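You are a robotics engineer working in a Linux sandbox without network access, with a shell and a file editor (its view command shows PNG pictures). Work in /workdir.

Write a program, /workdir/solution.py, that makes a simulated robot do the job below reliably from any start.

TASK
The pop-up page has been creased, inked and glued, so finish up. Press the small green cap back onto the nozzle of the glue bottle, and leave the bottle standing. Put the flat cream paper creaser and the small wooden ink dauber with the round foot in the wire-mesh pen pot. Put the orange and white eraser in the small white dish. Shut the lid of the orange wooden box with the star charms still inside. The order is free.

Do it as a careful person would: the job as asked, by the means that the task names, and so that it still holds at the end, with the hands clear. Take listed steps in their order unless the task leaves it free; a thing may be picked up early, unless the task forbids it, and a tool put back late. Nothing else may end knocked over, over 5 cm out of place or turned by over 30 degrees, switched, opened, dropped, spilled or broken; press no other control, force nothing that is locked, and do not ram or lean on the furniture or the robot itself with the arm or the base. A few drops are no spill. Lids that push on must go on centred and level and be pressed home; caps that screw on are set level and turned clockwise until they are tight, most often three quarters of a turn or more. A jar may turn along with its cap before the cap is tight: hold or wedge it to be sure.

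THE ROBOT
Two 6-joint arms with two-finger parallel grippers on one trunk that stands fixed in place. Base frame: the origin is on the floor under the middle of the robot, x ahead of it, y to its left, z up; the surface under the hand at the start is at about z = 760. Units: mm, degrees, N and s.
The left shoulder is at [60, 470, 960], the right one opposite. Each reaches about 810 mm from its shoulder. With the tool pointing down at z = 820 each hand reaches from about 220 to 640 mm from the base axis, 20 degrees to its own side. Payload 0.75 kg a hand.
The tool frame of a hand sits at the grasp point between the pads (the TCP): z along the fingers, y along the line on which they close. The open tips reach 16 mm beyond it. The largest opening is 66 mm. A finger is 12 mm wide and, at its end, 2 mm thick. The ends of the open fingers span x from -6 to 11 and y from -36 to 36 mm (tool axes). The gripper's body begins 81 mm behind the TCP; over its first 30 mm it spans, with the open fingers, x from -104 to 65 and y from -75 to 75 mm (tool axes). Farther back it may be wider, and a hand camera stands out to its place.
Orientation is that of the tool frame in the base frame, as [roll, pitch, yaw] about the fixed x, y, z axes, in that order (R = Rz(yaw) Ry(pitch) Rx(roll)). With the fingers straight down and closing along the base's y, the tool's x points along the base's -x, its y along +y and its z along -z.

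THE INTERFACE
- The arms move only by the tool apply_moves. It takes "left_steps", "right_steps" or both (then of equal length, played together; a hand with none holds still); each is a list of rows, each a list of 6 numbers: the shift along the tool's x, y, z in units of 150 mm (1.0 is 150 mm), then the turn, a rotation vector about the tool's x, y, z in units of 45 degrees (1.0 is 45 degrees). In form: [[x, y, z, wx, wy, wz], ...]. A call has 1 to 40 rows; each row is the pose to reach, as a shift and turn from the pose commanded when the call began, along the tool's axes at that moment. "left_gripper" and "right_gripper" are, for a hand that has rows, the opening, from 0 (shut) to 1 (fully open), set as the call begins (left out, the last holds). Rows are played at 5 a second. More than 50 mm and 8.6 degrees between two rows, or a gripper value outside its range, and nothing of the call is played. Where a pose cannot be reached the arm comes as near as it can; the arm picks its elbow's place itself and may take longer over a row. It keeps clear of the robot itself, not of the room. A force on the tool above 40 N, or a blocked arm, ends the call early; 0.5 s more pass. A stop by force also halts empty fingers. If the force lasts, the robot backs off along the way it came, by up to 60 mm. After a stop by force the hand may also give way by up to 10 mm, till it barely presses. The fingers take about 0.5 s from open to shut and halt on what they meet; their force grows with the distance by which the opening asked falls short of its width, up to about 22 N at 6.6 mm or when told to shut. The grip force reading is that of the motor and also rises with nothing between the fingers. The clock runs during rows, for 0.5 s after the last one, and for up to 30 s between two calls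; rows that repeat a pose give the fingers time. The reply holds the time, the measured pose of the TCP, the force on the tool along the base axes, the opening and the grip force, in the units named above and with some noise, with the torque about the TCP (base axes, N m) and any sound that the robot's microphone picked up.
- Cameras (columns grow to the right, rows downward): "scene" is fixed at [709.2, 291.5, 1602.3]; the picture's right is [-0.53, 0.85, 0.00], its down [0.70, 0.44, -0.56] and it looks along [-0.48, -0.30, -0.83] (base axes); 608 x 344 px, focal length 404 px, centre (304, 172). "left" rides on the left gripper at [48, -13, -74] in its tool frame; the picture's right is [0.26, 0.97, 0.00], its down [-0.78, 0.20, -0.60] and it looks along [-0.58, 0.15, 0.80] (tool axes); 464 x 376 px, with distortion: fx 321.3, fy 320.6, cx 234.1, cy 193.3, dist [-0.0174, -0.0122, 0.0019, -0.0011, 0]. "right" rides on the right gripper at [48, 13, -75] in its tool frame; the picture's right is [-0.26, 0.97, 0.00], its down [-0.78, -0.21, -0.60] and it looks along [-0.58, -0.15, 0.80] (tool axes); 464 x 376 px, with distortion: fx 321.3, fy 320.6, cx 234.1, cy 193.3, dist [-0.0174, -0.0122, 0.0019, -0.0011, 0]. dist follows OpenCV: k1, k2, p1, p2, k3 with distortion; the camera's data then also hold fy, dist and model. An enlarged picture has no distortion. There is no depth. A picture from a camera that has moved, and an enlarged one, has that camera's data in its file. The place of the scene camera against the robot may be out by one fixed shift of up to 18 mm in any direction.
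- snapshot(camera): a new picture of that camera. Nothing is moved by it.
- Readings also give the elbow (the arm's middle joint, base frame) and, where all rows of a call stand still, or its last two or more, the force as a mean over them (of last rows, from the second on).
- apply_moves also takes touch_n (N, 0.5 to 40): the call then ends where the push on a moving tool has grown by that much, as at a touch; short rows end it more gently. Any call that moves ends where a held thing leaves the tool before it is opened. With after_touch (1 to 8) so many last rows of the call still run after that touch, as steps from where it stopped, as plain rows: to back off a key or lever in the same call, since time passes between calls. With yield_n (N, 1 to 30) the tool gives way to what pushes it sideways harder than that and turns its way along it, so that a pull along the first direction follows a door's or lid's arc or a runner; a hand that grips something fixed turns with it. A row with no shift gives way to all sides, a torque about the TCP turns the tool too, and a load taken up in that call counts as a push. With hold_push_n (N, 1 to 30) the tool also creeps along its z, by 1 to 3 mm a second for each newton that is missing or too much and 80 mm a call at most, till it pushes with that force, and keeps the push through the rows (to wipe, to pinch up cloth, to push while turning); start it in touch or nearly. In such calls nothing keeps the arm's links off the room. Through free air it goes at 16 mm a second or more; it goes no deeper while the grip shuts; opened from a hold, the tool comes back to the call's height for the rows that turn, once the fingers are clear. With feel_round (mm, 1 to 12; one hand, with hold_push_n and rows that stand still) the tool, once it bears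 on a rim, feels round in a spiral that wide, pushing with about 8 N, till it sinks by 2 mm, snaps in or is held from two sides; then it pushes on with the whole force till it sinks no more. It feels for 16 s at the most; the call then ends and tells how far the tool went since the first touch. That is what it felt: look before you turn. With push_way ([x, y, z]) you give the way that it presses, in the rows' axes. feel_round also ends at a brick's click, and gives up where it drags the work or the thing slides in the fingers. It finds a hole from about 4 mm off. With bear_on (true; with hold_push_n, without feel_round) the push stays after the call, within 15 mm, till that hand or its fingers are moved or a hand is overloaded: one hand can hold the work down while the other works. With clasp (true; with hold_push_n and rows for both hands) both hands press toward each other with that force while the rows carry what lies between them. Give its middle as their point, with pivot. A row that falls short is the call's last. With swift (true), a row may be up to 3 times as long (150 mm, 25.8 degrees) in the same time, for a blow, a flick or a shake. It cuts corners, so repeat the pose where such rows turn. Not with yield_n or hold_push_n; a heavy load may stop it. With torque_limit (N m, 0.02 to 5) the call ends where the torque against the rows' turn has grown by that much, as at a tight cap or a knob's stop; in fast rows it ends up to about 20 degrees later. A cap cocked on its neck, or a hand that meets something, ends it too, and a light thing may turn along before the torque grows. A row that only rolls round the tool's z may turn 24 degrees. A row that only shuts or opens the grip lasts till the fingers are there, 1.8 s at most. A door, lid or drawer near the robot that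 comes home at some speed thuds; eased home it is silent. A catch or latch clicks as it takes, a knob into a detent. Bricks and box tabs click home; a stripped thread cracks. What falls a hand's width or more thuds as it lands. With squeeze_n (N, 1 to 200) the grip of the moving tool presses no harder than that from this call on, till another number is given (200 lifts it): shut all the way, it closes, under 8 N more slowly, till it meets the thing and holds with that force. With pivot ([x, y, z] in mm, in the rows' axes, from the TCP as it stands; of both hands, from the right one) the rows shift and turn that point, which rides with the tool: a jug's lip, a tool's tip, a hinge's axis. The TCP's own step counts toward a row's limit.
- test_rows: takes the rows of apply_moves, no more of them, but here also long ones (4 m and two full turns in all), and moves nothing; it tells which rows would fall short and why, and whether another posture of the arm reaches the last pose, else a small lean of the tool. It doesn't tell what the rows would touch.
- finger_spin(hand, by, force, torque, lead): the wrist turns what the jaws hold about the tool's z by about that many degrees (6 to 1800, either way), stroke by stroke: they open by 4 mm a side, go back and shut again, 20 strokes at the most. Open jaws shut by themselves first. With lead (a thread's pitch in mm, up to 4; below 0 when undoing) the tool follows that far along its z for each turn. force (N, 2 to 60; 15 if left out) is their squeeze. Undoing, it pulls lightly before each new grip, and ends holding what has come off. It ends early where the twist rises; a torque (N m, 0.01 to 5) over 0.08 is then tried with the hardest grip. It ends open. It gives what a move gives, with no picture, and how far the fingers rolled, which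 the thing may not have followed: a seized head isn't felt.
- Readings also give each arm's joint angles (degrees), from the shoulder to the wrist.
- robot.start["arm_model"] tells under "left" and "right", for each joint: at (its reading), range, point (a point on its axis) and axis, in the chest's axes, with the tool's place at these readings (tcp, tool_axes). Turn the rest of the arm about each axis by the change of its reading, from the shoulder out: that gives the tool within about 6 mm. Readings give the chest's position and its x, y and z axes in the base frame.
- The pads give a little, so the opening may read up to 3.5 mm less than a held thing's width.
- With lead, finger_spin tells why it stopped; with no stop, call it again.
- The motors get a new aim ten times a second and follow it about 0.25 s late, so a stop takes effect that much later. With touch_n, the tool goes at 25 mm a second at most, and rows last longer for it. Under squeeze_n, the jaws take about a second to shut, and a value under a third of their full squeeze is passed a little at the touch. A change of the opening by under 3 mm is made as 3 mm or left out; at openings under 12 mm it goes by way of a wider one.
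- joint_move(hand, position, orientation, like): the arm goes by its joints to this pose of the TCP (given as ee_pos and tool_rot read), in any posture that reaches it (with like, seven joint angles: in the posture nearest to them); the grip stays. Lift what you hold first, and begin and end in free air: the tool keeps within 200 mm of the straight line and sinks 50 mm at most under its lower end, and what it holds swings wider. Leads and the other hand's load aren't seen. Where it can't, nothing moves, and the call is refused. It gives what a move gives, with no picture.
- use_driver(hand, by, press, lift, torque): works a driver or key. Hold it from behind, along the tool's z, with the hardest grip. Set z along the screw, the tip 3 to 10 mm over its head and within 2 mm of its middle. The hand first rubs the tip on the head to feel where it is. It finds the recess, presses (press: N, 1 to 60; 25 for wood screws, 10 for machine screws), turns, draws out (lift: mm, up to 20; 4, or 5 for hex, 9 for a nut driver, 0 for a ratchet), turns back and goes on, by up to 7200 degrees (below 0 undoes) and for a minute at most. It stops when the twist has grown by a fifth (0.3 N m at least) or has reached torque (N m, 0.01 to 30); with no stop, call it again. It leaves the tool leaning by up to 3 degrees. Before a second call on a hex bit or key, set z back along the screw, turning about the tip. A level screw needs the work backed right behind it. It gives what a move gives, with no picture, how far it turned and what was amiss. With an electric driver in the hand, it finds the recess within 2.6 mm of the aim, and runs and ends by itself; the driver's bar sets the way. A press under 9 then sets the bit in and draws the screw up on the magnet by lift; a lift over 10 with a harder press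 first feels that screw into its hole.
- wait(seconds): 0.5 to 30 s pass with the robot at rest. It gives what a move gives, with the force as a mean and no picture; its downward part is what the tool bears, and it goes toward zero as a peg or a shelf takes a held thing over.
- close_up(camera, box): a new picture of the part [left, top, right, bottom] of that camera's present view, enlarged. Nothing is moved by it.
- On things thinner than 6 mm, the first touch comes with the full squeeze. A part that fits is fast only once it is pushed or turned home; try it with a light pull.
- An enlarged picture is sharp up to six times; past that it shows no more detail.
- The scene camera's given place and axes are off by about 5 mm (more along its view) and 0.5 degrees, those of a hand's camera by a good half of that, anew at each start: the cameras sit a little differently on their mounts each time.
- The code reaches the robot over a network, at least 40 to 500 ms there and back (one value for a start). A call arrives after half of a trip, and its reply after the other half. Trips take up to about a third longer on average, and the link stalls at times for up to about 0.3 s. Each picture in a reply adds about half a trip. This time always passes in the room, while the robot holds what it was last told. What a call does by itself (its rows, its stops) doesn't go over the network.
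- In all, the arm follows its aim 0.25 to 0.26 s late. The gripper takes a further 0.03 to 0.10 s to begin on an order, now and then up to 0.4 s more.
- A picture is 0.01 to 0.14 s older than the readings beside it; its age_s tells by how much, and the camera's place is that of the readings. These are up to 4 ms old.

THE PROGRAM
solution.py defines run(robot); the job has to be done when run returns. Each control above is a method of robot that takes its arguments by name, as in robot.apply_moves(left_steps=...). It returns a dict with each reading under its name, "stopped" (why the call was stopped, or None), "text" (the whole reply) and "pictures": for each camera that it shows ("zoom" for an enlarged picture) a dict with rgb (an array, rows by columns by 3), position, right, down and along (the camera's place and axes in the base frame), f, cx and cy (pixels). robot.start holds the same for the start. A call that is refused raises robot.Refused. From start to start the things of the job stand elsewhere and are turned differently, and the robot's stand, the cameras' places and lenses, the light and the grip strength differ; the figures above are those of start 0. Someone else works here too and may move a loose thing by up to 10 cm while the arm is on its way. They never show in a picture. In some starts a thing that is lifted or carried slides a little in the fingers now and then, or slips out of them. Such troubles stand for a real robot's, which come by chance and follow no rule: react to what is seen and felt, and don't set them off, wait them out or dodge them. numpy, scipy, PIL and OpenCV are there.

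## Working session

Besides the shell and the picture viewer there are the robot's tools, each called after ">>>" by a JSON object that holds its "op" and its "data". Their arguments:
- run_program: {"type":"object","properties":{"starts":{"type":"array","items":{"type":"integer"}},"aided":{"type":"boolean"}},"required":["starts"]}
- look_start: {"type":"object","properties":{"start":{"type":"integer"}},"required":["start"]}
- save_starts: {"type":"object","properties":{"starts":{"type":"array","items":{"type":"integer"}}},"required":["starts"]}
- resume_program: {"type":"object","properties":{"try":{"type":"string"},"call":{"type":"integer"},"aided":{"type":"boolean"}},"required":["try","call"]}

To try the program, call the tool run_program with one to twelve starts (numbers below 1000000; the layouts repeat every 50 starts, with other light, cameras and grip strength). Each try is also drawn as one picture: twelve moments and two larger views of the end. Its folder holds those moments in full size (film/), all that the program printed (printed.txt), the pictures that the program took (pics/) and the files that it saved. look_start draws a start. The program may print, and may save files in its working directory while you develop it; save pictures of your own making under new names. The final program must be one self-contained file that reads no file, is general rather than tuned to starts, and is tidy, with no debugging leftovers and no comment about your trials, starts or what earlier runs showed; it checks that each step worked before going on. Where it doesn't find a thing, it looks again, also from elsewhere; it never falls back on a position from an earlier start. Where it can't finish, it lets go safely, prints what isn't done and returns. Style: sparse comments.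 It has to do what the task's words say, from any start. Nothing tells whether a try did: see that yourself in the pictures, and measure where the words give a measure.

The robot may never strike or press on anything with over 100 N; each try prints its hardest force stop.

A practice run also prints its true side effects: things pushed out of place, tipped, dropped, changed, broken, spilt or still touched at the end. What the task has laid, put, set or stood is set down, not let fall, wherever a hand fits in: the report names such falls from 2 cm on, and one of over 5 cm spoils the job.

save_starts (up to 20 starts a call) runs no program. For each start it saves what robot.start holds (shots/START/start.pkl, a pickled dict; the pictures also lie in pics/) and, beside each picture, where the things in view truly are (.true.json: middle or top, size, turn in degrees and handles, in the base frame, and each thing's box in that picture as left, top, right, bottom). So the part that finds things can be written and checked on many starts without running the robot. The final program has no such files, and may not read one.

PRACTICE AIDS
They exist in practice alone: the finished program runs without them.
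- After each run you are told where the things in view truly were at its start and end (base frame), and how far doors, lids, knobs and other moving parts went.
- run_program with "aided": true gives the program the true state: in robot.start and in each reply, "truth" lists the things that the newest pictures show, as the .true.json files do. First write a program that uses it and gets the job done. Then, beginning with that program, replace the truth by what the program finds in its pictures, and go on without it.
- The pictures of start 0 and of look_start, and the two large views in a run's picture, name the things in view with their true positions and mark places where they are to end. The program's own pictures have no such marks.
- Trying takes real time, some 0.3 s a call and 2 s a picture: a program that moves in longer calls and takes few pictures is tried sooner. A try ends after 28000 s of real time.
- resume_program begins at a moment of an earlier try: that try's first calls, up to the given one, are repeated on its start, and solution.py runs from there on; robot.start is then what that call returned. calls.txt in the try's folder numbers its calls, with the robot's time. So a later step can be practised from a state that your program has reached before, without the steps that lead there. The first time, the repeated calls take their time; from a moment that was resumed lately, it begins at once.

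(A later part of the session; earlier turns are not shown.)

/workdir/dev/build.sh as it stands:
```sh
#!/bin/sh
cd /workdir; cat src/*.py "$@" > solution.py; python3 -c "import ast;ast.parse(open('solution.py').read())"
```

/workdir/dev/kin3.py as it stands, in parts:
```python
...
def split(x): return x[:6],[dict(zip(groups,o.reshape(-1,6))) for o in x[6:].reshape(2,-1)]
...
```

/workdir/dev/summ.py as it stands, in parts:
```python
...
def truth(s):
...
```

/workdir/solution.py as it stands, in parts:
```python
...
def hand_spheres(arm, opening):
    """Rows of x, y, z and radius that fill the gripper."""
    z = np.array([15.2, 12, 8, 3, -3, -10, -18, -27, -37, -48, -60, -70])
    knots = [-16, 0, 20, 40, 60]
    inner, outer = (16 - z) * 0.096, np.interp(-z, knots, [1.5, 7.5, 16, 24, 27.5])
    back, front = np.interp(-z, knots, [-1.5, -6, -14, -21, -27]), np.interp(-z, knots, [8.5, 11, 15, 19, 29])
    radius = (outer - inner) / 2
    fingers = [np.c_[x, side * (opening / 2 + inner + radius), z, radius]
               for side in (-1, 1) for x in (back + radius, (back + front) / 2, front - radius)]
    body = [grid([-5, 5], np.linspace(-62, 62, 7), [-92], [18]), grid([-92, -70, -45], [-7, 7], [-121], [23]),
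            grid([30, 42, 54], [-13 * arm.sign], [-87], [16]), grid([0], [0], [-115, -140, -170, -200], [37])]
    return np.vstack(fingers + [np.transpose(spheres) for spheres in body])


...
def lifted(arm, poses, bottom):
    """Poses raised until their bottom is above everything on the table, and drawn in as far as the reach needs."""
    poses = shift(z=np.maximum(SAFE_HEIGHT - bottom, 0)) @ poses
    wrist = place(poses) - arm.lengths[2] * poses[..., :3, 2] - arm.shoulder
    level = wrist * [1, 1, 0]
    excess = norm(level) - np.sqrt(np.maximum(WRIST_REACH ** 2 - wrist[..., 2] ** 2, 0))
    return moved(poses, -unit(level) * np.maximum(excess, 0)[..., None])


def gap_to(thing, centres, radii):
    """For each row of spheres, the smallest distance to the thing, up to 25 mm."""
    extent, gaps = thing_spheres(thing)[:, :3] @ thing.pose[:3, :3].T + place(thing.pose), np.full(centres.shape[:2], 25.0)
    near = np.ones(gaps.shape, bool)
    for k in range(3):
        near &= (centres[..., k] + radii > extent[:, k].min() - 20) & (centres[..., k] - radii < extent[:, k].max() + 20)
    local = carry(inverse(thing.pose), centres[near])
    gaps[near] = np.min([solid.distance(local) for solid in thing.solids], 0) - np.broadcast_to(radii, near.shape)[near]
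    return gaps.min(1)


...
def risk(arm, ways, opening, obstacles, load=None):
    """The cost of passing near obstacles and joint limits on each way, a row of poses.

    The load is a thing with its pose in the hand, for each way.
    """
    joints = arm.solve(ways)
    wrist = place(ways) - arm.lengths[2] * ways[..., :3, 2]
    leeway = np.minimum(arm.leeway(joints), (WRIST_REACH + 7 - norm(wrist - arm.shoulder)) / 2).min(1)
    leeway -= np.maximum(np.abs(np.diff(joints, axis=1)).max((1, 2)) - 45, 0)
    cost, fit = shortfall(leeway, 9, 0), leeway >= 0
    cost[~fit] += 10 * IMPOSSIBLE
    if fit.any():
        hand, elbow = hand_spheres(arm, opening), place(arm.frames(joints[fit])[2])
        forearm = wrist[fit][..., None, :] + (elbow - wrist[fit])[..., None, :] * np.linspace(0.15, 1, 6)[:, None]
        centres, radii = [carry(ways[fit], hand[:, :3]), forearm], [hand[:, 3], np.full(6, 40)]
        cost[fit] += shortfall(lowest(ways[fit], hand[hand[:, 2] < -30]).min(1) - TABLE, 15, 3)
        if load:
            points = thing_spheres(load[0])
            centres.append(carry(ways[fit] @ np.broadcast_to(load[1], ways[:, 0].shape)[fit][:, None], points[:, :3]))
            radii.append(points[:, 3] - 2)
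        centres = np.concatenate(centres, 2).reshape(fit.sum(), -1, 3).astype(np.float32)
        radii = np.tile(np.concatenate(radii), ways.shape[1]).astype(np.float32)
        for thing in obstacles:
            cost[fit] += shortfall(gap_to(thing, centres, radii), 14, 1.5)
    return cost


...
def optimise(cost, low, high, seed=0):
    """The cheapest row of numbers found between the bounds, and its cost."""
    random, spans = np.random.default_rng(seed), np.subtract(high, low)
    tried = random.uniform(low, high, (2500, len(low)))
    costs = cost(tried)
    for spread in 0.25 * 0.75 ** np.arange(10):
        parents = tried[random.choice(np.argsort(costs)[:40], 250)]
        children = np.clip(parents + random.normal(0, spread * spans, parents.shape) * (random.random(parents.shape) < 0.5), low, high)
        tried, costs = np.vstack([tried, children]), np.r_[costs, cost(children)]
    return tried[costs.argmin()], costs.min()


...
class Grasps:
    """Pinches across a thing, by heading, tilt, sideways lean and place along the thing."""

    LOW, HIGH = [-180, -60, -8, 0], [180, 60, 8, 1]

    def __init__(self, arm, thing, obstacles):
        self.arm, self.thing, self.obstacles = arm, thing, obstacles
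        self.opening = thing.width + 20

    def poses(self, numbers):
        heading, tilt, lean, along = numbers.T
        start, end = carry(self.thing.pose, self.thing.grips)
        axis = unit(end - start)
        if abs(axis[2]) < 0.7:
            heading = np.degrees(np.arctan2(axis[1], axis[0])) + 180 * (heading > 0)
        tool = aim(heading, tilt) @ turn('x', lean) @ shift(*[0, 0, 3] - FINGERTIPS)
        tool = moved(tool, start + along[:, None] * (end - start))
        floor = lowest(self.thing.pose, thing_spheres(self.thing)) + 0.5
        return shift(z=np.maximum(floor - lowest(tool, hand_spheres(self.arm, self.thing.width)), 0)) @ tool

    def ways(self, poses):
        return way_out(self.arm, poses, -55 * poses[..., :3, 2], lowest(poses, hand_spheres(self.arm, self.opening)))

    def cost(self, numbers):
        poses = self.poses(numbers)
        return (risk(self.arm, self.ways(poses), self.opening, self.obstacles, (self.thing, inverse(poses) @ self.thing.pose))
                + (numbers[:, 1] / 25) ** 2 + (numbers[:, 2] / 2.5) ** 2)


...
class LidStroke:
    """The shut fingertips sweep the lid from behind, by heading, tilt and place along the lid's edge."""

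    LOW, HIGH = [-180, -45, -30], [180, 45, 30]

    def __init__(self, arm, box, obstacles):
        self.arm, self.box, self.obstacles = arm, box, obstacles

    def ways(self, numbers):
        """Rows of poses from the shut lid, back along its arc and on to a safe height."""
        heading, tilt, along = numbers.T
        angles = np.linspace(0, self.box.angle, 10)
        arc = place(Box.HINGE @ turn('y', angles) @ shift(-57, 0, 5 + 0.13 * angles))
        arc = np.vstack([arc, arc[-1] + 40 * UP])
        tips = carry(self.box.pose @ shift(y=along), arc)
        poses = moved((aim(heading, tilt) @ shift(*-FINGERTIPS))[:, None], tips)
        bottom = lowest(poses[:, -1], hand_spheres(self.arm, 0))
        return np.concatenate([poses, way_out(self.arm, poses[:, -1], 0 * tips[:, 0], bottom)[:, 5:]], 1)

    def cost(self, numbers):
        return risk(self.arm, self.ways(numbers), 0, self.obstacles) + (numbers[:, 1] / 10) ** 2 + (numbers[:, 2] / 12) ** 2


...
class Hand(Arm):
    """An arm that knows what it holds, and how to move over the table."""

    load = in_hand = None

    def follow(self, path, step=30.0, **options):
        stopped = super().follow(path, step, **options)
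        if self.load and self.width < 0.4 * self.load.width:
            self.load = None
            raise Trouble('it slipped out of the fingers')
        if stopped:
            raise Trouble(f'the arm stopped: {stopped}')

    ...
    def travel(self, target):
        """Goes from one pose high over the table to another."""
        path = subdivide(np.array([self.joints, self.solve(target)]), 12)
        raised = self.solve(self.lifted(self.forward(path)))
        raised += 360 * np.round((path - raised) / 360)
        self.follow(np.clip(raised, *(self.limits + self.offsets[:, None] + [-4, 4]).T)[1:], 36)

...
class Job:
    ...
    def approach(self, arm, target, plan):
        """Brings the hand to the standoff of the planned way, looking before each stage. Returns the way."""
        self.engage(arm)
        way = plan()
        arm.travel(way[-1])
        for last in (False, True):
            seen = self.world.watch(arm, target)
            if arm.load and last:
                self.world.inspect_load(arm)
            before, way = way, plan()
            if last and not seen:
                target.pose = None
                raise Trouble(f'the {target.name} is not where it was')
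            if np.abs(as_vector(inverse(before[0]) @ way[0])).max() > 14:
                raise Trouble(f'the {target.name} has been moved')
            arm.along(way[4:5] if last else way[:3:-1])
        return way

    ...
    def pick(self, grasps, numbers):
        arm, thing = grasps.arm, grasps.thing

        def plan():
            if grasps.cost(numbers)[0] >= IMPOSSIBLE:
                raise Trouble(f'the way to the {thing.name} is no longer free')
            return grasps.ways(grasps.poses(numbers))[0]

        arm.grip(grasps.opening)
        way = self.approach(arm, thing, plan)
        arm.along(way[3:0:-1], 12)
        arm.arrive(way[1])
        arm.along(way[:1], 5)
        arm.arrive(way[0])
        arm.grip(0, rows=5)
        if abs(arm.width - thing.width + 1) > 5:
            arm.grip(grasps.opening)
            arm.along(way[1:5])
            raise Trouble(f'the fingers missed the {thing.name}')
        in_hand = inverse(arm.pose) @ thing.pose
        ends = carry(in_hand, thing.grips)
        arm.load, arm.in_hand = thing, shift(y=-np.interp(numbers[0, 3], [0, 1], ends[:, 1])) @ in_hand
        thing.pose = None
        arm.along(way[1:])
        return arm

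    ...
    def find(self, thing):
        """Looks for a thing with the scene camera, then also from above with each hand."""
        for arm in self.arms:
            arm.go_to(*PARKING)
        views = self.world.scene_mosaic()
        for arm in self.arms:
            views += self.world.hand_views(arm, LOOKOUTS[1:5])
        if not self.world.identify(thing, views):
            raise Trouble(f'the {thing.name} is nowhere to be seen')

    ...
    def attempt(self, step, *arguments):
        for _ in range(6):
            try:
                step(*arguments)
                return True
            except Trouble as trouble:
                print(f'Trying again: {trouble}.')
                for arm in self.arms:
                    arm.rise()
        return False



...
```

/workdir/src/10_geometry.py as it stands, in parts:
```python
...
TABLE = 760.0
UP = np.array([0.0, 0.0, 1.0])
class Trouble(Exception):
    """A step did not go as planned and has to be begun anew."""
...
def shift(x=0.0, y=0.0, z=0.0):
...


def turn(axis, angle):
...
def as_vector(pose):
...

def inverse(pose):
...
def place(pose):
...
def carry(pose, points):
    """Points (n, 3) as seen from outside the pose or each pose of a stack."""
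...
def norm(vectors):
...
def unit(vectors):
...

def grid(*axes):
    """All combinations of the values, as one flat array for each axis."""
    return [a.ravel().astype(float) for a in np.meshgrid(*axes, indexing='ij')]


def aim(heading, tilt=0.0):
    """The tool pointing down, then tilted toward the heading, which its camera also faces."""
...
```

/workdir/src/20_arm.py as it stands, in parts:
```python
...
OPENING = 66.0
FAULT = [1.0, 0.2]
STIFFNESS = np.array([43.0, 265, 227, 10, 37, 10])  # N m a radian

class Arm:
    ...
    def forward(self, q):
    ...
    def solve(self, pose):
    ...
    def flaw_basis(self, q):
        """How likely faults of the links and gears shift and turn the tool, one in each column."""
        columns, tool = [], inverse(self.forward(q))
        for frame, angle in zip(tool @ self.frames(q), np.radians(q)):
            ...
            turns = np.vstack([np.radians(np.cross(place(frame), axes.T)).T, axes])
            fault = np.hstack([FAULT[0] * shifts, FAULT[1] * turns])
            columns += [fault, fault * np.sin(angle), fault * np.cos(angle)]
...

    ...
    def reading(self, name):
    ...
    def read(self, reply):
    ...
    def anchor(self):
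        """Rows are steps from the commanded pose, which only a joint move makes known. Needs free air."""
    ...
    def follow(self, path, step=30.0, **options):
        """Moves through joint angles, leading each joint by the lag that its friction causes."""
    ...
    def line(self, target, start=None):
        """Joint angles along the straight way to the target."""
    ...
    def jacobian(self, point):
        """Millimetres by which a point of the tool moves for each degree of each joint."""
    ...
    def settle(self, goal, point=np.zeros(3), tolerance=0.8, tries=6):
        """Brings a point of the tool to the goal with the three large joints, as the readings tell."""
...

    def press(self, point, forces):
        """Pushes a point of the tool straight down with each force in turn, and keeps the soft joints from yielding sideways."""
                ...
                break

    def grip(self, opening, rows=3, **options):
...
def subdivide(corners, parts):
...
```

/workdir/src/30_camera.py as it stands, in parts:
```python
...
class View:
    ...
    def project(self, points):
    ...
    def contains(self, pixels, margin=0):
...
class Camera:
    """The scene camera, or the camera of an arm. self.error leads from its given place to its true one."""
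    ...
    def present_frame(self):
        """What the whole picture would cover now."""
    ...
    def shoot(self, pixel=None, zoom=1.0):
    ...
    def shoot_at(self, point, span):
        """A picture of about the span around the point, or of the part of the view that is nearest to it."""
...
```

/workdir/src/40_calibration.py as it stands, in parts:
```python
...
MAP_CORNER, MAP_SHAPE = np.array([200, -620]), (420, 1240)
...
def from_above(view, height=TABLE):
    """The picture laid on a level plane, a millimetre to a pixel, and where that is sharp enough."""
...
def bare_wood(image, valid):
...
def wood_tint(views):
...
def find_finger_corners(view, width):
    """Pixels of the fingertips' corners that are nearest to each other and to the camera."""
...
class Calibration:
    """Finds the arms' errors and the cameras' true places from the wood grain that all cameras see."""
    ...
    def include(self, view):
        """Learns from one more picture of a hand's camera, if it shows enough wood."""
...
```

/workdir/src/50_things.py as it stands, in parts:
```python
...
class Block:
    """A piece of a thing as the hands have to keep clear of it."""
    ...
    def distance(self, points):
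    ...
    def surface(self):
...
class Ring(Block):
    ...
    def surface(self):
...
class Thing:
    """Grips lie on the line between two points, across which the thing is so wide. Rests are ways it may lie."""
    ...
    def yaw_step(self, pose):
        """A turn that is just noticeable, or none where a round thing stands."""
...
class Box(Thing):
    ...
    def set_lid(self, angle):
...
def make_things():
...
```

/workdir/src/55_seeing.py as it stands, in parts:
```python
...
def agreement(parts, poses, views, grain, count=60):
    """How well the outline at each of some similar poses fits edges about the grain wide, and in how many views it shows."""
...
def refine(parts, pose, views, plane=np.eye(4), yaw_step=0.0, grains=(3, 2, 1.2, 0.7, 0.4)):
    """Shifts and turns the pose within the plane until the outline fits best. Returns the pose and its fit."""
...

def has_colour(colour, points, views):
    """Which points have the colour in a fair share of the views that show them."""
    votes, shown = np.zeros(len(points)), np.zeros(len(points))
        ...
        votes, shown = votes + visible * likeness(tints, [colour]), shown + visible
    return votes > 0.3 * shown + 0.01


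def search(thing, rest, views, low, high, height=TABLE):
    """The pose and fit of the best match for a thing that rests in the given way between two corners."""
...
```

```bash
cd /workdir && python3 - <<'EOF'
import re
def sub(f,a,b,n=1):
    s=open(f).read(); assert s.count(a)>=1,(f,a); open(f,'w').write(s.replace(a,b,n))
A='src/20_arm.py'
sub(A,"FAULT = [1.0, 0.2]\n","")
sub(A,"np.hstack([FAULT[0] * shifts, FAULT[1] * turns])","np.hstack([0.5 * shifts, 0.15 * turns])")
sub(A,"    def press(self, point, forces):",'''    def sink(self, point, depth):
        """Lowers a point of the tool with the shoulder alone, so that friction keeps the other joints exactly in place."""
        commands = np.tile(self.command, (int(depth / 2.5) + 1, 1))
        commands[:, 1] = self.motors[1] - np.linspace(0, depth, len(commands) + 1)[1:] / self.jacobian(point)[2, 1]
        return self.play(commands)

    def press(self, point, forces):''')
EOF
cat > src/60_planning.py <<'EOF'
# ---------------------------------------------------------------- planning

SAFE_HEIGHT = TABLE + 195
WRIST_REACH = 578.0
FINGERTIPS = np.array([3.5, 0.0, 16.0])
IMPOSSIBLE = 100.0
STANDOFF = 4


def hand_spheres(arm, opening):
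    """Rows of x, y, z and radius that fill the gripper."""
    z = np.array([15.2, 12, 8, 3, -3, -10, -18, -27, -37, -48, -60, -70])
    knots = [-16, 0, 20, 40, 60]
    inner, outer = (16 - z) * 0.096, np.interp(-z, knots, [1.5, 7.5, 16, 24, 27.5])
    back, front = np.interp(-z, knots, [-1.5, -6, -14, -21, -27]), np.interp(-z, knots, [8.5, 11, 15, 19, 29])
    radius = (outer - inner) / 2
    fingers = [np.c_[x, side * (opening / 2 + inner + radius), z, radius]
               for side in (-1, 1) for x in (back + radius, (back + front) / 2, front - radius)]
    body = [grid([-5, 5], np.linspace(-62, 62, 7), [-92], [18]), grid([-92, -70, -45], [-7, 7], [-121], [23]),
            grid([30, 42, 54], [-13 * arm.sign], [-87], [16]), grid([0], [0], [-115, -140, -170, -200], [37])]
    return np.vstack(fingers + [np.transpose(spheres) for spheres in body])


def thing_spheres(thing):
    points = np.vstack([solid.surface() for solid in thing.solids])
    return np.c_[points, np.zeros(len(points))]


def lowest(poses, spheres):
    return (carry(poses, spheres[:, :3])[..., 2] - spheres[:, 3]).min(-1)


def set_on(poses, spheres, height):
    return shift(z=height - lowest(poses, spheres)) @ poses


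def moved(poses, offsets):
    return shift(*np.moveaxis(offsets, -1, 0)) @ poses


def tilt_of(poses):
    return angle_between(poses[..., :3, 2], -UP)


def lifted(arm, poses, bottom):
    """Poses raised until their bottom is above everything on the table, and drawn in as far as the reach needs."""
    poses = shift(z=np.maximum(SAFE_HEIGHT - bottom, 0)) @ poses
    wrist = place(poses) - arm.lengths[2] * poses[..., :3, 2] - arm.shoulder
    level = wrist * [1, 1, 0]
    excess = norm(level) - np.sqrt(np.maximum(WRIST_REACH ** 2 - wrist[..., 2] ** 2, 0))
    return moved(poses, -unit(level) * np.maximum(excess, 0)[..., None])


def way_out(arm, contact, step, bottom):
    """Rows of poses from each contact, along its step to the standoff, and on to a safe height."""
    standoff = moved(contact, step)
    onward = place(lifted(arm, standoff, bottom + step[..., 2])) - place(standoff)
    return np.stack([moved(contact, step * share) for share in (0, 0.2, 0.45, 0.7)]
                    + [moved(standoff, onward * share) for share in (0, 0.25, 0.5, 1)], -3)


def gap_to(thing, centres, radii):
    """For each row of spheres, the smallest distance to the thing, up to 25 mm."""
    extent, gaps = carry(thing.pose, thing_spheres(thing)[:, :3]), np.full(centres.shape[:2], 25.0)
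    near = np.ones(gaps.shape, bool)
    for k in range(3):
        near &= (centres[..., k] + radii > extent[:, k].min() - 20) & (centres[..., k] - radii < extent[:, k].max() + 20)
    local = carry(inverse(thing.pose), centres[near])
    gaps[near] = np.min([solid.distance(local) for solid in thing.solids], 0) - np.broadcast_to(radii, near.shape)[near]
    return gaps.min(1)


def excess(value, unit_excess):
    return (np.maximum(value, 0) / unit_excess) ** 2


def shortfall(value, wanted, needed):
    return 10 * excess(wanted - value, wanted - needed) + IMPOSSIBLE * (value < needed)


def risk(arm, ways, opening, obstacles, load=None):
    """The cost of passing near obstacles and joint limits on each way, a row of poses.

    The load is a thing with its pose in the hand, for each way.
    """
    joints = arm.solve(ways)
    leeway = arm.leeway(joints).min(1) - np.maximum(np.abs(np.diff(joints, axis=1)).max((1, 2)) - 45, 0)
    fit = leeway >= 0
    cost = shortfall(leeway, 9, 0) + excess(48 - joints[:, 0, 2], 9) + 10 * IMPOSSIBLE * ~fit
    if fit.any():
        hand, frames = hand_spheres(arm, opening), arm.frames(joints[fit])
        elbow, wrist = place(frames[2])[..., None, :], place(frames[4])[..., None, :]
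        centres = [carry(ways[fit], hand[:, :3]), wrist + (elbow - wrist) * np.linspace(0.15, 1, 6)[:, None]]
        radii = [hand[:, 3], np.full(6, 40)]
        cost[fit] += shortfall(lowest(ways[fit], hand[hand[:, 2] < -30]).min(1) - TABLE, 15, 3)
        if load:
            points = thing_spheres(load[0])
            centres.append(carry(ways[fit] @ np.broadcast_to(load[1], ways[:, 0].shape)[fit][:, None], points[:, :3]))
            radii.append(points[:, 3] - 2)
        centres = np.concatenate(centres, 2).reshape(fit.sum(), -1, 3).astype(np.float32)
        radii = np.tile(np.concatenate(radii), ways.shape[1]).astype(np.float32)
        for thing in obstacles:
            cost[fit] += shortfall(gap_to(thing, centres, radii), 14, 1.5)
    return cost


def blindness(arm, tools, points, scene):
    """The cost of seeing each point from straight above, past the gripper, or from one side only."""
    own, other = place(tools @ arm.camera.mount) - points, unit(place(scene.present_frame().pose) - points)
    body = hand_spheres(arm, 20)
    body = body[body[:, 2] < -15]
    offsets = carry(tools, body[:, :3]) - points[:, None]
    gap = (norm(np.cross(offsets, other[:, None])) - body[:, 3] + 99 * (np.sum(offsets * other[:, None], -1) < 0)).min(1)
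    return excess(38 - angle_between(own, UP), 8) + np.minimum(excess(10 - gap, 5), 8) + excess(45 - angle_between(own, other), 12)


def optimise(cost, low, high, random=np.random.default_rng(0)):
    """The cheapest row of numbers found between the bounds, and its cost."""
    tried, spans = random.uniform(low, high, (2500, len(low))), np.subtract(high, low)
    costs = cost(tried)
    for spread in 0.25 * 0.75 ** np.arange(10):
        parents = tried[random.choice(np.argsort(costs)[:40], 250)]
        children = np.clip(parents + random.normal(0, spread * spans, parents.shape) * (random.random(parents.shape) < 0.5), low, high)
        tried, costs = np.vstack([tried, children]), np.r_[costs, cost(children)]
    return tried[costs.argmin()], costs.min()


class Grasps:
    """Pinches across a thing, by heading, tilt, sideways lean and place along the thing."""

    LOW, HIGH = [-180, -60, -8, 0], [180, 60, 8, 1]

    def __init__(self, arm, thing, world):
        self.arm, self.thing, self.world = arm, thing, world
        self.opening = thing.width + 20

    def poses(self, numbers):
        heading, tilt, lean, along = numbers.T
        start, end = carry(self.thing.pose, self.thing.grips)
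        axis = unit(end - start)
        if abs(axis[2]) < 0.7:
            heading = np.degrees(np.arctan2(axis[1], axis[0])) + 180 * (heading > 0)
        tool = aim(heading, tilt) @ turn('x', lean) @ shift(*[0, 0, 3] - FINGERTIPS)
        tool = moved(tool, start + along[:, None] * (end - start))
        floor = lowest(self.thing.pose, thing_spheres(self.thing)) + 0.5
        return shift(z=np.maximum(floor - lowest(tool, hand_spheres(self.arm, self.thing.width)), 0)) @ tool

    def ways(self, numbers):
        poses = self.poses(numbers)
        return way_out(self.arm, poses, -55 * poses[..., :3, 2], lowest(poses, hand_spheres(self.arm, self.opening)))

    def cost(self, numbers):
        ways = self.ways(numbers)
        load = self.thing, inverse(ways[:, 0]) @ self.thing.pose
        return (risk(self.arm, ways, self.opening, self.world.obstacles(self.thing), load)
                + (numbers[:, 1] / 25) ** 2 + (numbers[:, 2] / 2.5) ** 2)


class LidStroke:
    """The shut fingertips sweep the lid from behind, by heading, tilt and place along the lid's edge."""

    LOW, HIGH = [-180, -45, -30], [180, 45, 30]

    def __init__(self, arm, box, world):
        self.arm, self.box, self.world = arm, box, world

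    def arcs(self, numbers):
        """Rows of poses from the shut lid to behind the open one."""
        heading, tilt, along = numbers.T
        angles = np.linspace(0, self.box.angle + 10, 10)
        tips = carry(self.box.pose @ shift(y=along), place(Box.HINGE @ turn('y', angles) @ shift(-57, 0, 6.5 + 0.1 * angles)))
        return moved((aim(heading, tilt) @ shift(*-FINGERTIPS))[:, None], tips + UP * np.maximum(angles - 90, 0)[:, None] / 4)

    def ways(self, numbers):
        poses = self.arcs(numbers)[:, -1]
        return way_out(self.arm, poses, -55 * poses[..., :3, 2], lowest(poses, hand_spheres(self.arm, 0)))

    def cost(self, numbers):
        return (risk(self.arm, self.arcs(numbers), 0, self.world.obstacles(self.box))
                + risk(self.arm, self.ways(numbers), 0, self.world.obstacles()) + (numbers[:, 1] / 10) ** 2 + (numbers[:, 2] / 12) ** 2)


EOF
cat > src/62_goals.py <<'EOF'
# ---------------------------------------------------------------- where things go

class Goal:
    """Places for a thing. A subclass gives the bounds of its numbers, and the thing's poses with their costs."""

    DEPTH, RELEASE, CARE = 40.0, 12.0, 0.2

    def __init__(self, thing, target, world):
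        self.thing, self.target, self.world = thing, target, world

    def direction(self, poses):
        return np.broadcast_to(UP, place(poses).shape)

    def obstacles(self):
        return self.world.obstacles(self.thing)

    def ways(self, arm, numbers, in_hand):
        poses = self.poses(numbers)[0]
        tools = poses @ inverse(in_hand)
        bottom = np.minimum(lowest(tools, hand_spheres(arm, self.thing.width)), lowest(poses, thing_spheres(self.thing)))
        return way_out(arm, tools, self.DEPTH * self.direction(poses), bottom)

    def cost(self, arm, numbers, in_hand):
        ways = self.ways(arm, numbers, in_hand)
        standoff = ways[:, STANDOFF]
        return (risk(arm, ways, self.thing.width + self.RELEASE, self.obstacles(), (self.thing, in_hand))
                + self.CARE * blindness(arm, standoff, place(standoff @ in_hand), self.world.scene)
                + self.poses(numbers)[1] + (tilt_of(standoff) / 30) ** 2)

    def insert(self, arm, way):
        arm.along(way[STANDOFF - 1:0:-1], 10)
        arm.arrive(way[1], 1.2)
        arm.along(way[:1], 5)

    def coloured_area(self, colour, radius, heights, views):
        """The most square millimetres of the colour in one level over the target."""
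        x, y = grid(*[np.arange(-radius, radius, 2)] * 2)
        disc = np.c_[x, y, 0 * x][np.hypot(x, y) < radius] + place(self.target.pose)
        return 4 * max(has_colour(colour, disc + UP * height, views, 0.7).sum() for height in heights)


class InDish(Goal):
    LOW, HIGH = [-180, -25], [180, 25]
    FLOOR = 5.0

    def poses(self, numbers):
        yaw, pitch = numbers.T
        poses = shift(*place(self.target.pose)) @ turn('z', yaw) @ turn('y', pitch) @ self.thing.rest
        return set_on(poses, thing_spheres(self.thing), self.target.pose[2, 3] + self.FLOOR + 1.5), (pitch / 6) ** 2

    def reached(self, views):
        return self.coloured_area('orange', 44, [14], views) > 200


class StandingInPot(Goal):
    LOW, HIGH = [-180, -10, -20, -20, 1], [180, 10, 20, 20, 12]
    DEPTH, RELEASE, FLOOR = 112.0, 5.0, 4.0

    def poses(self, numbers):
        yaw, lean, x, y, drop = numbers.T
        poses = shift(x, y) @ shift(*place(self.target.pose)) @ turn('z', yaw) @ turn('y', lean)
        return set_on(poses, thing_spheres(self.thing), self.target.pose[2, 3] + self.FLOOR + drop), (lean / 3) ** 2 + (drop / 4) ** 2

    def reached(self, views):
        return True


class LeaningInPot(Goal):
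    LOW, HIGH = [-180, -25, -32, -32, -1], [180, 25, 32, 32, 1]
    DEPTH, FLOOR = 120.0, 4.0

    def direction(self, poses):
        return poses[..., :3, 0] * np.sign(poses[..., 2:3, 0])

    def poses(self, numbers):
        yaw, lean, x, y, end = numbers.T
        end = np.where(end > 0, 1, -1)
        poses = shift(x, y) @ shift(*place(self.target.pose)) @ turn('z', yaw) @ turn('y', lean - 90 * end) @ shift(75 * end, 0, -3)
        return set_on(poses, thing_spheres(self.thing), self.target.pose[2, 3] + self.FLOOR + 3), 5.0 * (end < 0)

    def reached(self, views):
        return True


class OnNozzle(Goal):
    LOW, HIGH = [-180], [180]
    DEPTH, CARE, SEAT = 32.0, 1.0, 151.0

    def poses(self, numbers):
        return shift(*place(self.target.pose) + self.SEAT * UP) @ turn('z', numbers[:, 0]), 0.0

    def obstacles(self):
        return self.world.obstacles(self.thing, self.target)

    def reached(self, views):
        return True


class Aside(Goal):
    """A free spot between the arms, from which the thing can be taken anew."""

    LOW, HIGH = [-180, 0, -330], [180, 1, 330]

    def __init__(self, thing, world):
        super().__init__(thing, None, world)

    def poses(self, numbers):
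        yaw, x, y = numbers.T
        x = np.interp(x, [0, 1], self.world.bare + [self.thing.size / 2 + 20, -30])
        return shift(x, y, TABLE + 1) @ turn('z', yaw) @ self.thing.rests[0], ((x - 330) / 60) ** 2 + (y / 70) ** 2


EOF
cat > src/65_world.py <<'EOF'
# ---------------------------------------------------------------- the table and what is on it

SEEN, RECOGNISED = 0.13, 0.19
WORK_AREA = np.array([[230, -400], [570, 470]])
# Place, heading and tilt of the left hand for looking over the table; the right hand mirrors them.
LOOKOUTS = [(300, 380, 1010, 0, -10), (260, 230, 1020, 0, -5), (270, 70, 1020, -10, 0), (400, 200, 1000, -80, 0),
            (430, 300, 1000, -140, -10)]
ODD_LOOKOUTS = [(310, 290, 1010, -80, 25), (290, 320, 1000, -180, -40), (320, 10, 1010, 130, -40), (500, 360, 1010, -160, 15),
                (300, 40, 1000, -140, -30), (450, 240, 1010, 40, -40), (400, 20, 1000, 80, -40), (320, 150, 1000, 50, 20),
                (350, 290, 1000, 140, -40), (390, 380, 1000, 100, -40)]
PARKING = (240, 470, 1080, 0, 0)


class World:
    """Knows where the things are, and keeps that up to date from pictures."""

    def __init__(self, robot, arms):
        self.arms, self.scene = arms, Camera(robot)
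        self.things = {thing.name: thing for thing in make_things()}
        self.room = Thing('room', [], [Block([-200, -700, 600], [200, 700, TABLE + 72])])
        self.room.pose = np.eye(4)

    def obstacles(self, *ignored):
        return [thing for thing in (self.room, *self.things.values()) if thing.pose is not None and thing not in ignored]

    def scene_mosaic(self):
        """As few enlarged pictures as cover the work area."""
        frame, views = self.scene.present_frame(), []
        pixels = frame.project(np.transpose(grid(*(np.arange(a + 20, b, 20) for a, b in WORK_AREA.T), [TABLE])))
        pixels, half = pixels[frame.contains(pixels)], frame.size / 6
        middles = np.transpose(grid(*(np.linspace(a, b - a, 25) for a, b in zip(half, frame.size))))
        while len(pixels) > 8:
            covered = np.all(np.abs(pixels - middles[:, None]) < half - 2, -1)
            best = covered.sum(1).argmax()
            views.append(self.scene.shoot(middles[best], 3))
            pixels = pixels[~covered[best]]
        return views

    def survey(self, lookouts):
        """Pictures of the whole table from the scene camera, and from each hand at the lookouts."""
        for arm in self.arms:
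            arm.go_to(*PARKING)
        scene_views, hand_views = self.scene_mosaic(), []
        for arm in self.arms:
            arm.grip(OPENING)
            for lookout in lookouts:
                arm.go_to(*lookout)
                hand_views.append(arm.camera.shoot())
            arm.go_to(*PARKING)
        return scene_views, hand_views

    def calibrate(self):
        """Returns the pictures that it took."""
        fingertips = []
        for arm in self.arms:
            arm.go_to(*LOOKOUTS[0])
            arm.grip(46)
            view = arm.camera.shoot(arm.camera.frame.centre - [0, 43], 2)
            fingertips.append((view, arm.width, find_finger_corners(view, arm.width)))
        scene_views, hand_views = self.survey(LOOKOUTS + ODD_LOOKOUTS)
        self.calibration = Calibration(self.arms, scene_views, fingertips)
        if not self.calibration.solve(hand_views):
            raise Trouble('the cameras could not be matched to each other')
        views = scene_views + hand_views
        for camera in (self.scene, *(arm.camera for arm in self.arms)):
            camera.wood = wood_tint([view for view in views if view.camera is camera])
        self.mark_clutter(scene_views)
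        return views

    def mark_clutter(self, views):
        """The craft things lie beyond the bare strip of the table."""
        images, middle = [from_above(view) for view in views], np.abs(MAP_CORNER[1] + np.arange(MAP_SHAPE[1])) < 250
        share = sum(bare_wood(*image) @ middle for image in images) / (sum(1.0 * valid @ middle for _, valid in images) + 1)
        self.bare = MAP_CORNER[0] + np.flatnonzero(share > 0.25)[[0, -1]]
        self.room.solids += [Block([self.bare[1] + 50, -700, 600], [900, 700, TABLE + 15]),
                             Block([self.bare[1] + 110, -700, 600], [900, 700, TABLE + 65])]

    def identify(self, thing, views):
        """Whether the thing shows anywhere, in any of the ways it may rest."""
        for rest in thing.rests:
            pose, fit = search(thing, rest, views, *WORK_AREA)
            if fit > RECOGNISED:
                thing.pose, thing.rest, thing.fit, thing.loose = pose, rest, fit, True
                if isinstance(thing, Box):
                    self.measure_lid(views)
                return True
        return False

    def measure_lid(self, views):
        box, angles = self.things['box'], np.arange(0, 126, 2)
        fits = [agreement([Box.LID], (box.pose @ Box.HINGE @ turn('y', angle))[None], views, 1.5)[0][0] for angle in angles]
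        box.set_lid(angles[np.argmax(fits)])

    def track(self, thing, views, wanted):
        """Whether the pictures show the thing. They replace what is known if it is wanted or has been moved."""
        pose, fit = refine(thing.parts, thing.pose, views, yaw_step=thing.yaw_step(thing.pose))
        if fit < 0.75 * thing.fit and agreement(thing.parts, thing.pose[None], views, 3)[1][0] > 0.4:
            other, other_fit = search(thing, thing.rest, views, thing.middle[:2] - 125, thing.middle[:2] + 125, thing.bottom)
            if other_fit > max(fit + 0.05, 0.55 * thing.fit):
                pose, fit = other, other_fit
        if fit > SEEN and (wanted or (fit > 0.55 * thing.fit and norm(place(pose) - place(thing.pose)) > 8)):
            thing.pose = pose
        return fit > SEEN

    def pictures(self, arm, point, span):
        return [self.scene.shoot_at(point, span), arm.camera.shoot_at(point, span)]

    def watch(self, arm, wanted):
        """Looks whether anything has been moved. Returns whether the wanted thing was seen."""
        views = [self.scene.shoot_at(np.r_[WORK_AREA.mean(0), TABLE], 750), arm.camera.shoot()]
        self.calibration.include(views[1])
        if wanted:
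            views.append(self.scene.shoot_at(wanted.middle, wanted.size + 90))
        for thing in self.obstacles(self.room, wanted):
            if thing.loose:
                self.track(thing, views, False)
        return wanted is None or self.track(wanted, views, True)

    def inspect_load(self, arm):
        """Measures how the held thing has slid between the fingers."""
        thing, pose = arm.load, arm.pose @ arm.in_hand
        views = self.pictures(arm, carry(pose, thing.points).mean(0), thing.size + 30)
        before = agreement(thing.parts, pose[None], views, 1.0, 100)[0][0]
        grains = [grain for grain in (3, 3, 2, 1.2, 0.7, 0.4) if grain < thing.size / 8]
        pose, fit = refine(thing.parts, pose, views, arm.pose @ turn('x', 90), min(400 / thing.size, 12), grains)
        if fit > max(before + 0.03, SEEN):
            arm.in_hand = inverse(arm.pose) @ pose


EOF
cat > src/70_job.py <<'EOF'
# ---------------------------------------------------------------- the job

class Hand(Arm):
    """An arm that knows what it holds, and how to move over the table."""

    load = in_hand = way = None

    def check(self, stopped):
        if self.load and self.width < 0.4 * self.load.width:
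            name, self.load = self.load.name, None
            raise Trouble(f'the {name} slipped out of the fingers')
        if stopped:
            raise Trouble(f'the arm stopped: {stopped}')

    def lifted(self, poses):
        bottom = lowest(poses, hand_spheres(self, OPENING))
        if self.load:
            bottom = np.minimum(bottom, lowest(poses @ self.in_hand, thing_spheres(self.load)))
        return lifted(self, poses, bottom)

    def travel(self, target):
        """Goes from one pose high over the table to another."""
        path = subdivide(np.array([self.joints, self.solve(target)]), 12)
        if np.abs(path[-1] - path[0]).max() > 3:
            raised = self.solve(self.lifted(self.forward(path)))
            raised += 360 * np.round((path - raised) / 360)
            self.check(self.follow(np.clip(raised, *(self.limits + self.offsets[:, None] + [-4, 4]).T)[1:], 36))

    def go_to(self, x, y, z, heading, tilt):
        self.travel(shift(x, self.sign * y, z) @ aim(self.sign * heading, tilt))

    def along(self, way, step=20.0):
        self.check(self.follow(np.vstack([self.line(end, start) for start, end in zip([self.pose, *way], way)]), step))

    def arrive(self, target, tolerance=0.8):
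        self.settle(carry(target, FINGERTIPS[None])[0], FINGERTIPS, tolerance)

    def rise(self):
        """Goes back to a safe height by the way that it came."""
        if self.way is not None:
            higher = self.way[self.way[:, 2, 3] > self.pose[2, 3] + 3]
            if len(higher):
                self.along(higher, 15)
        if self.lifted(self.pose)[2, 3] > self.pose[2, 3] + 8:
            self.along([self.lifted(self.pose)])
        self.way = None
        self.anchor()


class Job:
    def __init__(self, robot):
        self.refusal = robot.Refused
        self.arms = [Hand(robot, side) for side in ('left', 'right')]
        self.world = World(robot, self.arms)
        self.things = self.world.things

    def attempt(self, step, *arguments):
        """Whether the step succeeded within a few tries."""
        for _ in range(8):
            try:
                for arm in self.arms:
                    arm.rise()
                step(*arguments)
                return True
            except (Trouble, self.refusal) as trouble:
                print(f'Trying again: {trouble}.')
        return False

    def look_around(self):
        views = self.world.calibrate()
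        for thing in self.things.values():
            self.world.identify(thing, views)

    def holder(self, thing):
        return next((arm for arm in self.arms if arm.load is thing), None)

    def locate(self, thing):
        if thing.pose is None and not self.holder(thing):
            self.free_hands()
            if not self.world.identify(thing, sum(self.world.survey(LOOKOUTS), [])):
                raise Trouble(f'the {thing.name} is nowhere to be seen')

    def free_hands(self):
        for arm in self.arms:
            if arm.load:
                self.put(arm, Aside(arm.load, self.world))
                arm.rise()

    def park(self, *arms):
        for arm in arms:
            arm.go_to(*PARKING)

    def approach(self, arm, target, ways, cost, numbers):
        """Brings the hand to the standoff of the way that the numbers give, looking before each stage."""

        def plan():
            if cost(numbers[None])[0] >= IMPOSSIBLE:
                raise Trouble('the way is not free')
            return ways(numbers[None])[0]

        way = plan()
        self.park(*(other for other in self.arms if other is not arm))
        arm.travel(way[-1])
        for last in (False, True):
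            seen = self.world.watch(arm, target)
            if last and not seen:
                target.pose = None
                raise Trouble(f'the {target.name} is not where it was')
            if last and arm.load:
                self.world.inspect_load(arm)
            before, way = way, plan()
            if np.abs(as_vector(inverse(before[0]) @ way[0])).max() > 14:
                raise Trouble('something has shifted')
            arm.way = way
            arm.along(way[STANDOFF:STANDOFF + 1] if last else way[:STANDOFF - 1:-1])
        return way

    def shut_box(self):
        box = self.things['box']
        self.locate(box)
        if box.angle > 2:
            strokes = [LidStroke(arm, box, self.world) for arm in self.arms]
            numbers, _, stroke = min(((*optimise(stroke.cost, stroke.LOW, stroke.HIGH), stroke) for stroke in strokes),
                                     key=lambda plan: plan[1])
            arm = stroke.arm
            arm.grip(0)
            way = self.approach(arm, box, stroke.ways, stroke.cost, numbers)
            arm.along(way[STANDOFF - 1::-1], 12)
            arm.way = None
            arm.along(stroke.arcs(numbers[None])[0, -2::-1], 8)
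            arm.press(FINGERTIPS, [4, 8, 0])
            arm.rise()
            arm.grip(OPENING)
            self.world.measure_lid(self.world.pictures(arm, box.middle, 180))
        if box.angle > 2:
            raise Trouble('the lid is still open')

    def plan_pick(self, goal):
        """The cost, the grasps and the numbers of the best grasp, of either hand, from which the goal can be reached."""
        plans = []
        for arm in self.arms:
            grasps = Grasps(arm, goal.thing, self.world)

            def cost(numbers):
                in_hand = inverse(grasps.poses(numbers[:, :4])) @ goal.thing.pose
                return grasps.cost(numbers[:, :4]) + goal.cost(arm, numbers[:, 4:], in_hand)

            numbers, total = optimise(cost, grasps.LOW + goal.LOW, grasps.HIGH + goal.HIGH)
            plans.append((total, grasps, numbers[:4]))
        return min(plans, key=lambda plan: plan[0])

    def pick(self, grasps, numbers):
        arm, thing = grasps.arm, grasps.thing
        arm.grip(grasps.opening)
        way = self.approach(arm, thing, grasps.ways, grasps.cost, numbers)
        arm.along(way[STANDOFF - 1:0:-1], 12)
        arm.arrive(way[1])
        arm.along(way[:1], 5)
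        arm.arrive(way[0])
        arm.grip(0, rows=5)
        if abs(arm.width - thing.width + 1) > 5:
            arm.grip(grasps.opening)
            raise Trouble(f'the fingers missed the {thing.name}')
        in_hand = inverse(arm.pose) @ thing.pose
        off_centre = np.interp(numbers[3], [0, 1], carry(in_hand, thing.grips)[:, 1])
        arm.load, arm.in_hand, thing.pose = thing, shift(y=-off_centre) @ in_hand, None
        arm.rise()
        return arm

    def put(self, arm, goal):
        def cost(numbers):
            return goal.cost(arm, numbers, arm.in_hand)

        thing, (numbers, _) = arm.load, optimise(cost, goal.LOW, goal.HIGH)
        way = self.approach(arm, goal.target, lambda numbers: goal.ways(arm, numbers, arm.in_hand), cost, numbers)
        arm.arrive(way[STANDOFF])
        goal.insert(arm, way)
        thing.pose, thing.loose, arm.load = arm.pose @ arm.in_hand, goal.target is None, None
        if thing.loose:
            thing.rest, thing.pose = thing.rests[0], goal.poses(numbers[None])[0][0]
        arm.grip(arm.width + goal.RELEASE, rows=5)
        arm.along(way[1:STANDOFF + 1], 10)

    def transfer(self, goal):
        thing = goal.thing
        self.locate(goal.target)
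        self.locate(thing)
        arm = self.holder(thing)
        if arm and optimise(lambda numbers: goal.cost(arm, numbers, arm.in_hand), goal.LOW, goal.HIGH)[1] >= IMPOSSIBLE:
            arm = None
        if arm is None:
            self.free_hands()
            cost, *grasp = self.plan_pick(goal)
            if cost >= IMPOSSIBLE:
                self.pick(*self.plan_pick(Aside(thing, self.world))[1:])
                self.free_hands()
                cost, *grasp = self.plan_pick(goal)
            arm = self.pick(*grasp)
        self.put(arm, goal)
        arm.rise()
        if not goal.reached(self.world.pictures(arm, thing.middle, thing.size + 60)):
            thing.pose = None
            raise Trouble(f'the {thing.name} is not in its place')

    def tasks(self):
        things, world = self.things, self.world
        return {
            'shut the lid of the box': (self.shut_box,),
            'put the eraser in the dish': (self.transfer, InDish(things['eraser'], things['dish'], world)),
            'press the cap onto the bottle': (self.transfer, OnNozzle(things['cap'], things['bottle'], world)),
            'put the dauber in the pen pot': (self.transfer, StandingInPot(things['dauber'], things['pot'], world)),
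            'put the creaser in the pen pot': (self.transfer, LeaningInPot(things['creaser'], things['pot'], world)),
        }


def run(robot):
    job = Job(robot)
    tasks = job.tasks()
    if job.attempt(job.look_around):
        for _ in range(2):
            tasks = {name: task for name, task in tasks.items() if not job.attempt(*task)}
    job.attempt(job.free_hands)
    job.attempt(job.park, *job.arms)
    print('Not done: ' + '; '.join(tasks) + '.' if tasks else 'All done.')
EOF
python3 - <<'EOF'
def sub(f,a,b,n=1):
    s=open(f).read(); assert s.count(a)>=1,(f,a); open(f,'w').write(s.replace(a,b,n))
sub('/workdir/src/10_geometry.py','def grid(*axes):','''def angle_between(a, b):
    return np.degrees(np.arccos(np.clip(np.sum(unit(a) * unit(b), -1), -1, 1)))


def grid(*axes):''')
sub('/workdir/src/55_seeing.py','def has_colour(colour, points, views):\n    """Which points have the colour in a fair share of the views that show them."""','def has_colour(colour, points, views, share=0.3):\n    """Which points have the colour in that share of the views that show them."""')
sub('/workdir/src/55_seeing.py','votes > 0.3 * shown','votes > share * shown')
sub('/workdir/src/60_planning.py',"""    excess = norm(level) - np.sqrt(np.maximum(WRIST_REACH ** 2 - wrist[..., 2] ** 2, 0))
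    return moved(poses, -unit(level) * np.maximum(excess, 0)[..., None])""","""    too_far = norm(level) - np.sqrt(np.maximum(WRIST_REACH ** 2 - wrist[..., 2] ** 2, 0))
    return moved(poses, -unit(level) * np.maximum(too_far, 0)[..., None])""")
EOF
cat > dev/trace.py <<'EOF'


# dev only: tracing
import pickle, time, traceback
np.set_printoptions(suppress=True, precision=1, linewidth=190)
_log = open('trace.txt', 'w')
def log(*a): print(*a, file=_log, flush=True)
_print = print
def print(*a): _print(*a); log('PRINT', *a)
TN = {'eraser':'eraser','dish':'trinket dish','bottle':'glue bottle','cap':'glue cap','dauber':'ink dauber','pot':'pen pot','creaser':'bone folder','box':'wooden trinket box'}
class Spy:
    def __init__(self, robot): self.robot = robot; self.start = robot.start; self.n = 0; self.last = robot.start; self.Refused = robot.Refused; self.truth = {}; SPY.append(self)
    def __getattr__(self, name):
        def call(**k):
            r = getattr(self.robot, name)(**k); self.n += 1
            for t in r.get('truth') or []:
                old = self.truth.get(t['name']); t['call'] = self.n; self.truth[t['name']] = t
            if name != 'close_up':
                self.last = r
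                extra = [l for l in r['text'].split('\n') if l and not any(l.startswith(p) for p in ('left_', 'right_', 'time_s', 'chest', 'truth'))]
                if r['stopped'] or any('ound' in l for l in extra): log('   call', self.n, name, r['stopped'], extra)
            return r
        return call
SPY = []
def true(t):
    x = SPY[0].truth.get(TN[t.name])
    return 'true %s y%s t%s @%d' % (x['centre'], x['yaw'], x['tilt'], x['call']) if x else ''
def believed(t, pose):
    P = t.points; return '%s y%.0f t%.0f' % (carry(pose, (P.min(0) + P.max(0))[None]/2)[0], np.degrees(np.arctan2(pose[1, 0], pose[0, 0])), angle_between(pose[:3, 2], UP))
def say(arm, tag):
    r = arm.reply
    log('#%d' % arm.robot.n, tag, 't%.0f' % r['time_s'], arm.side, 'tip', carry(arm.pose, FINGERTIPS[None])[0], 'F', arm.reading('wrist_force'), 'w', arm.width)
def wrap(cls, name, after):
    f = getattr(cls, name)
    def g(self, *a, **k):
        r = f(self, *a, **k); after(self, r, *a); return r
    setattr(cls, name, g)
wrap(World, 'identify', lambda W, r, t, *a: log('identify', t.name, r, None if t.pose is None else believed(t, t.pose), '%.2f' % t.fit, getattr(t, 'angle', ''), true(t)))
wrap(World, 'calibrate', lambda W, r: log('calibrated; bare', W.bare, 'call', SPY[0].n, 'links', len(W.calibration.links), W.calibration.errors))
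wrap(World, 'measure_lid', lambda W, r, *a: log('lid', W.things['box'].angle))
wrap(Job, 'plan_pick', lambda J, r, goal, *a: log('plan', goal.thing.name, type(goal).__name__, '%.1f' % r[0], r[1].arm.side, r[2]))
wrap(Job, 'pick', lambda J, arm, *a: say(arm, 'picked'))
wrap(Job, 'approach', lambda J, way, arm, t, w, cost, u: log('   approach', u, 'cost %.1f' % cost(u[None])[0], 'q', arm.solve(way[0]).round(), 'tilt %.0f' % tilt_of(way[0])))
wrap(Job, 'put', lambda J, r, arm, goal: (say(arm, 'put'), log('   at', believed(goal.thing, goal.thing.pose))))
wrap(Hand, 'grip', lambda arm, r, *a: say(arm, 'grip %.0f' % a[0]))
wrap(Goal, 'coloured_area', lambda g, r, *a: log('   area', a[0], r))
for G in (InDish, StandingInPot, LeaningInPot, OnNozzle): wrap(G, 'reached', lambda g, r, V: (log('reached', g.thing.name, r, true(g.thing), '|', true(g.target)), dump('check', g.thing, g.thing.pose, V, g.target.pose)))
_dump = open('views.pkl', 'wb')
def dump(tag, t, pose, views, tool=None):
    pickle.dump(dict(tag=tag, name=t.name, pose=pose, rest=t.rest, fit=t.fit, tool=tool, call=SPY[0].n, truth=dict(SPY[0].truth),
                     views=[dict(rgb=v.rgb, f=v.f, centre=v.centre, size=v.size, pose=v.pose, wood=v.camera.wood, cam=v.camera.name) for v in views]), _dump); _dump.flush()
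_track = World.track
def track(self, t, views, wanted):
    p = t.pose; r = _track(self, t, views, wanted); d = place(t.pose) - place(p)
    if wanted or d.any():
        log('   track', t.name, r, d, 'fit %.2f/%.2f' % (agreement(t.parts, t.pose[None], views, 1.0, 100)[0][0], t.fit), 'call', SPY[0].n, believed(t, t.pose), true(t))
        dump('track', t, t.pose, views)
    return r
World.track = track
_pics = World.pictures
def pics(self, *a): LAST[:] = V = _pics(self, *a); return V
World.pictures = pics; LAST = []
_insp = World.inspect_load
def insp(self, arm):
    h = arm.in_hand; _insp(self, arm); t = arm.load; f = lambda h: agreement(t.parts, (arm.pose @ h)[None], LAST, 1.0, 100)[0][0]
    log('   slid', as_vector(inverse(h) @ arm.in_hand), 'fit %.2f>%.2f' % (f(h), f(arm.in_hand)), 'call', arm.robot.n, believed(t, arm.pose @ arm.in_hand), true(t)); dump('load', t, arm.pose @ arm.in_hand, LAST, (arm.pose, h))
World.inspect_load = insp
_inc = Calibration.include
def inc(self, view):
    arm = view.camera.arm; p = arm.pose; n = len(self.links); _inc(self, view)
    log('   include', len(self.links[-1][1]) if len(self.links) > n else 0, carry(arm.pose, FINGERTIPS[None])[0] - carry(p, FINGERTIPS[None])[0])
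Calibration.include = inc
_run = run
def run(robot):
    t0 = time.time()
    try: _run(Spy(robot))
    except Exception: log(traceback.format_exc()); raise
    finally: log('END t%.0f' % SPY[0].last['time_s'], 'calls', SPY[0].n, 'real %.0f' % (time.time() - t0), 'cpu %.0f' % time.process_time())
EOF
cat > dev/exp11.py <<'EOF'
def rec(arm, tag):
    log('#%d' % arm.robot.n, tag, 'cap', place(arm.pose @ arm.in_hand), 'F', arm.reading('wrist_force'), 'w', arm.width, 'dq', (arm.command - arm.motors).round(2).tolist())
def insert(self, arm, way):
    W = self.world; c = place(arm.in_hand); log('bottle', place(self.target.pose)); rec(arm, 'standoff')
    def look(tag):
        V = W.pictures(arm, place(arm.pose @ arm.in_hand), 60); dump(tag, self.thing, arm.pose @ arm.in_hand, V); log('     ', true(self.thing), true(self.target))
    look('ins')
    for d in (9, 8, 8, 5, 4):
        arm.sink(c, d); rec(arm, 'sink %d' % d); look('ins')
    _play = arm.play
    def play(*a, **k):
        r = _play(*a, **k); rec(arm, 'press'); W.scene.shoot_at(place(arm.pose), 100); log('     ', true(self.thing), true(self.target)); return r
    arm.play = play; arm.press(c, [3, 6, 9, 12, 15, 18, 21, 24, 16, 8, 0]); del arm.play
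    look('ins')
OnNozzle.insert = insert
EOF
sed -i 's/^_run = run$/_run = run/' dev/trace.py; dev/build.sh dev/trace.py dev/exp11.py && cd /tmp && python3 -c "
import sys; sys.path.insert(0,'/workdir'); import solution"; cd /workdir; rm -rf __pycache__
```

```text
(no output)
```

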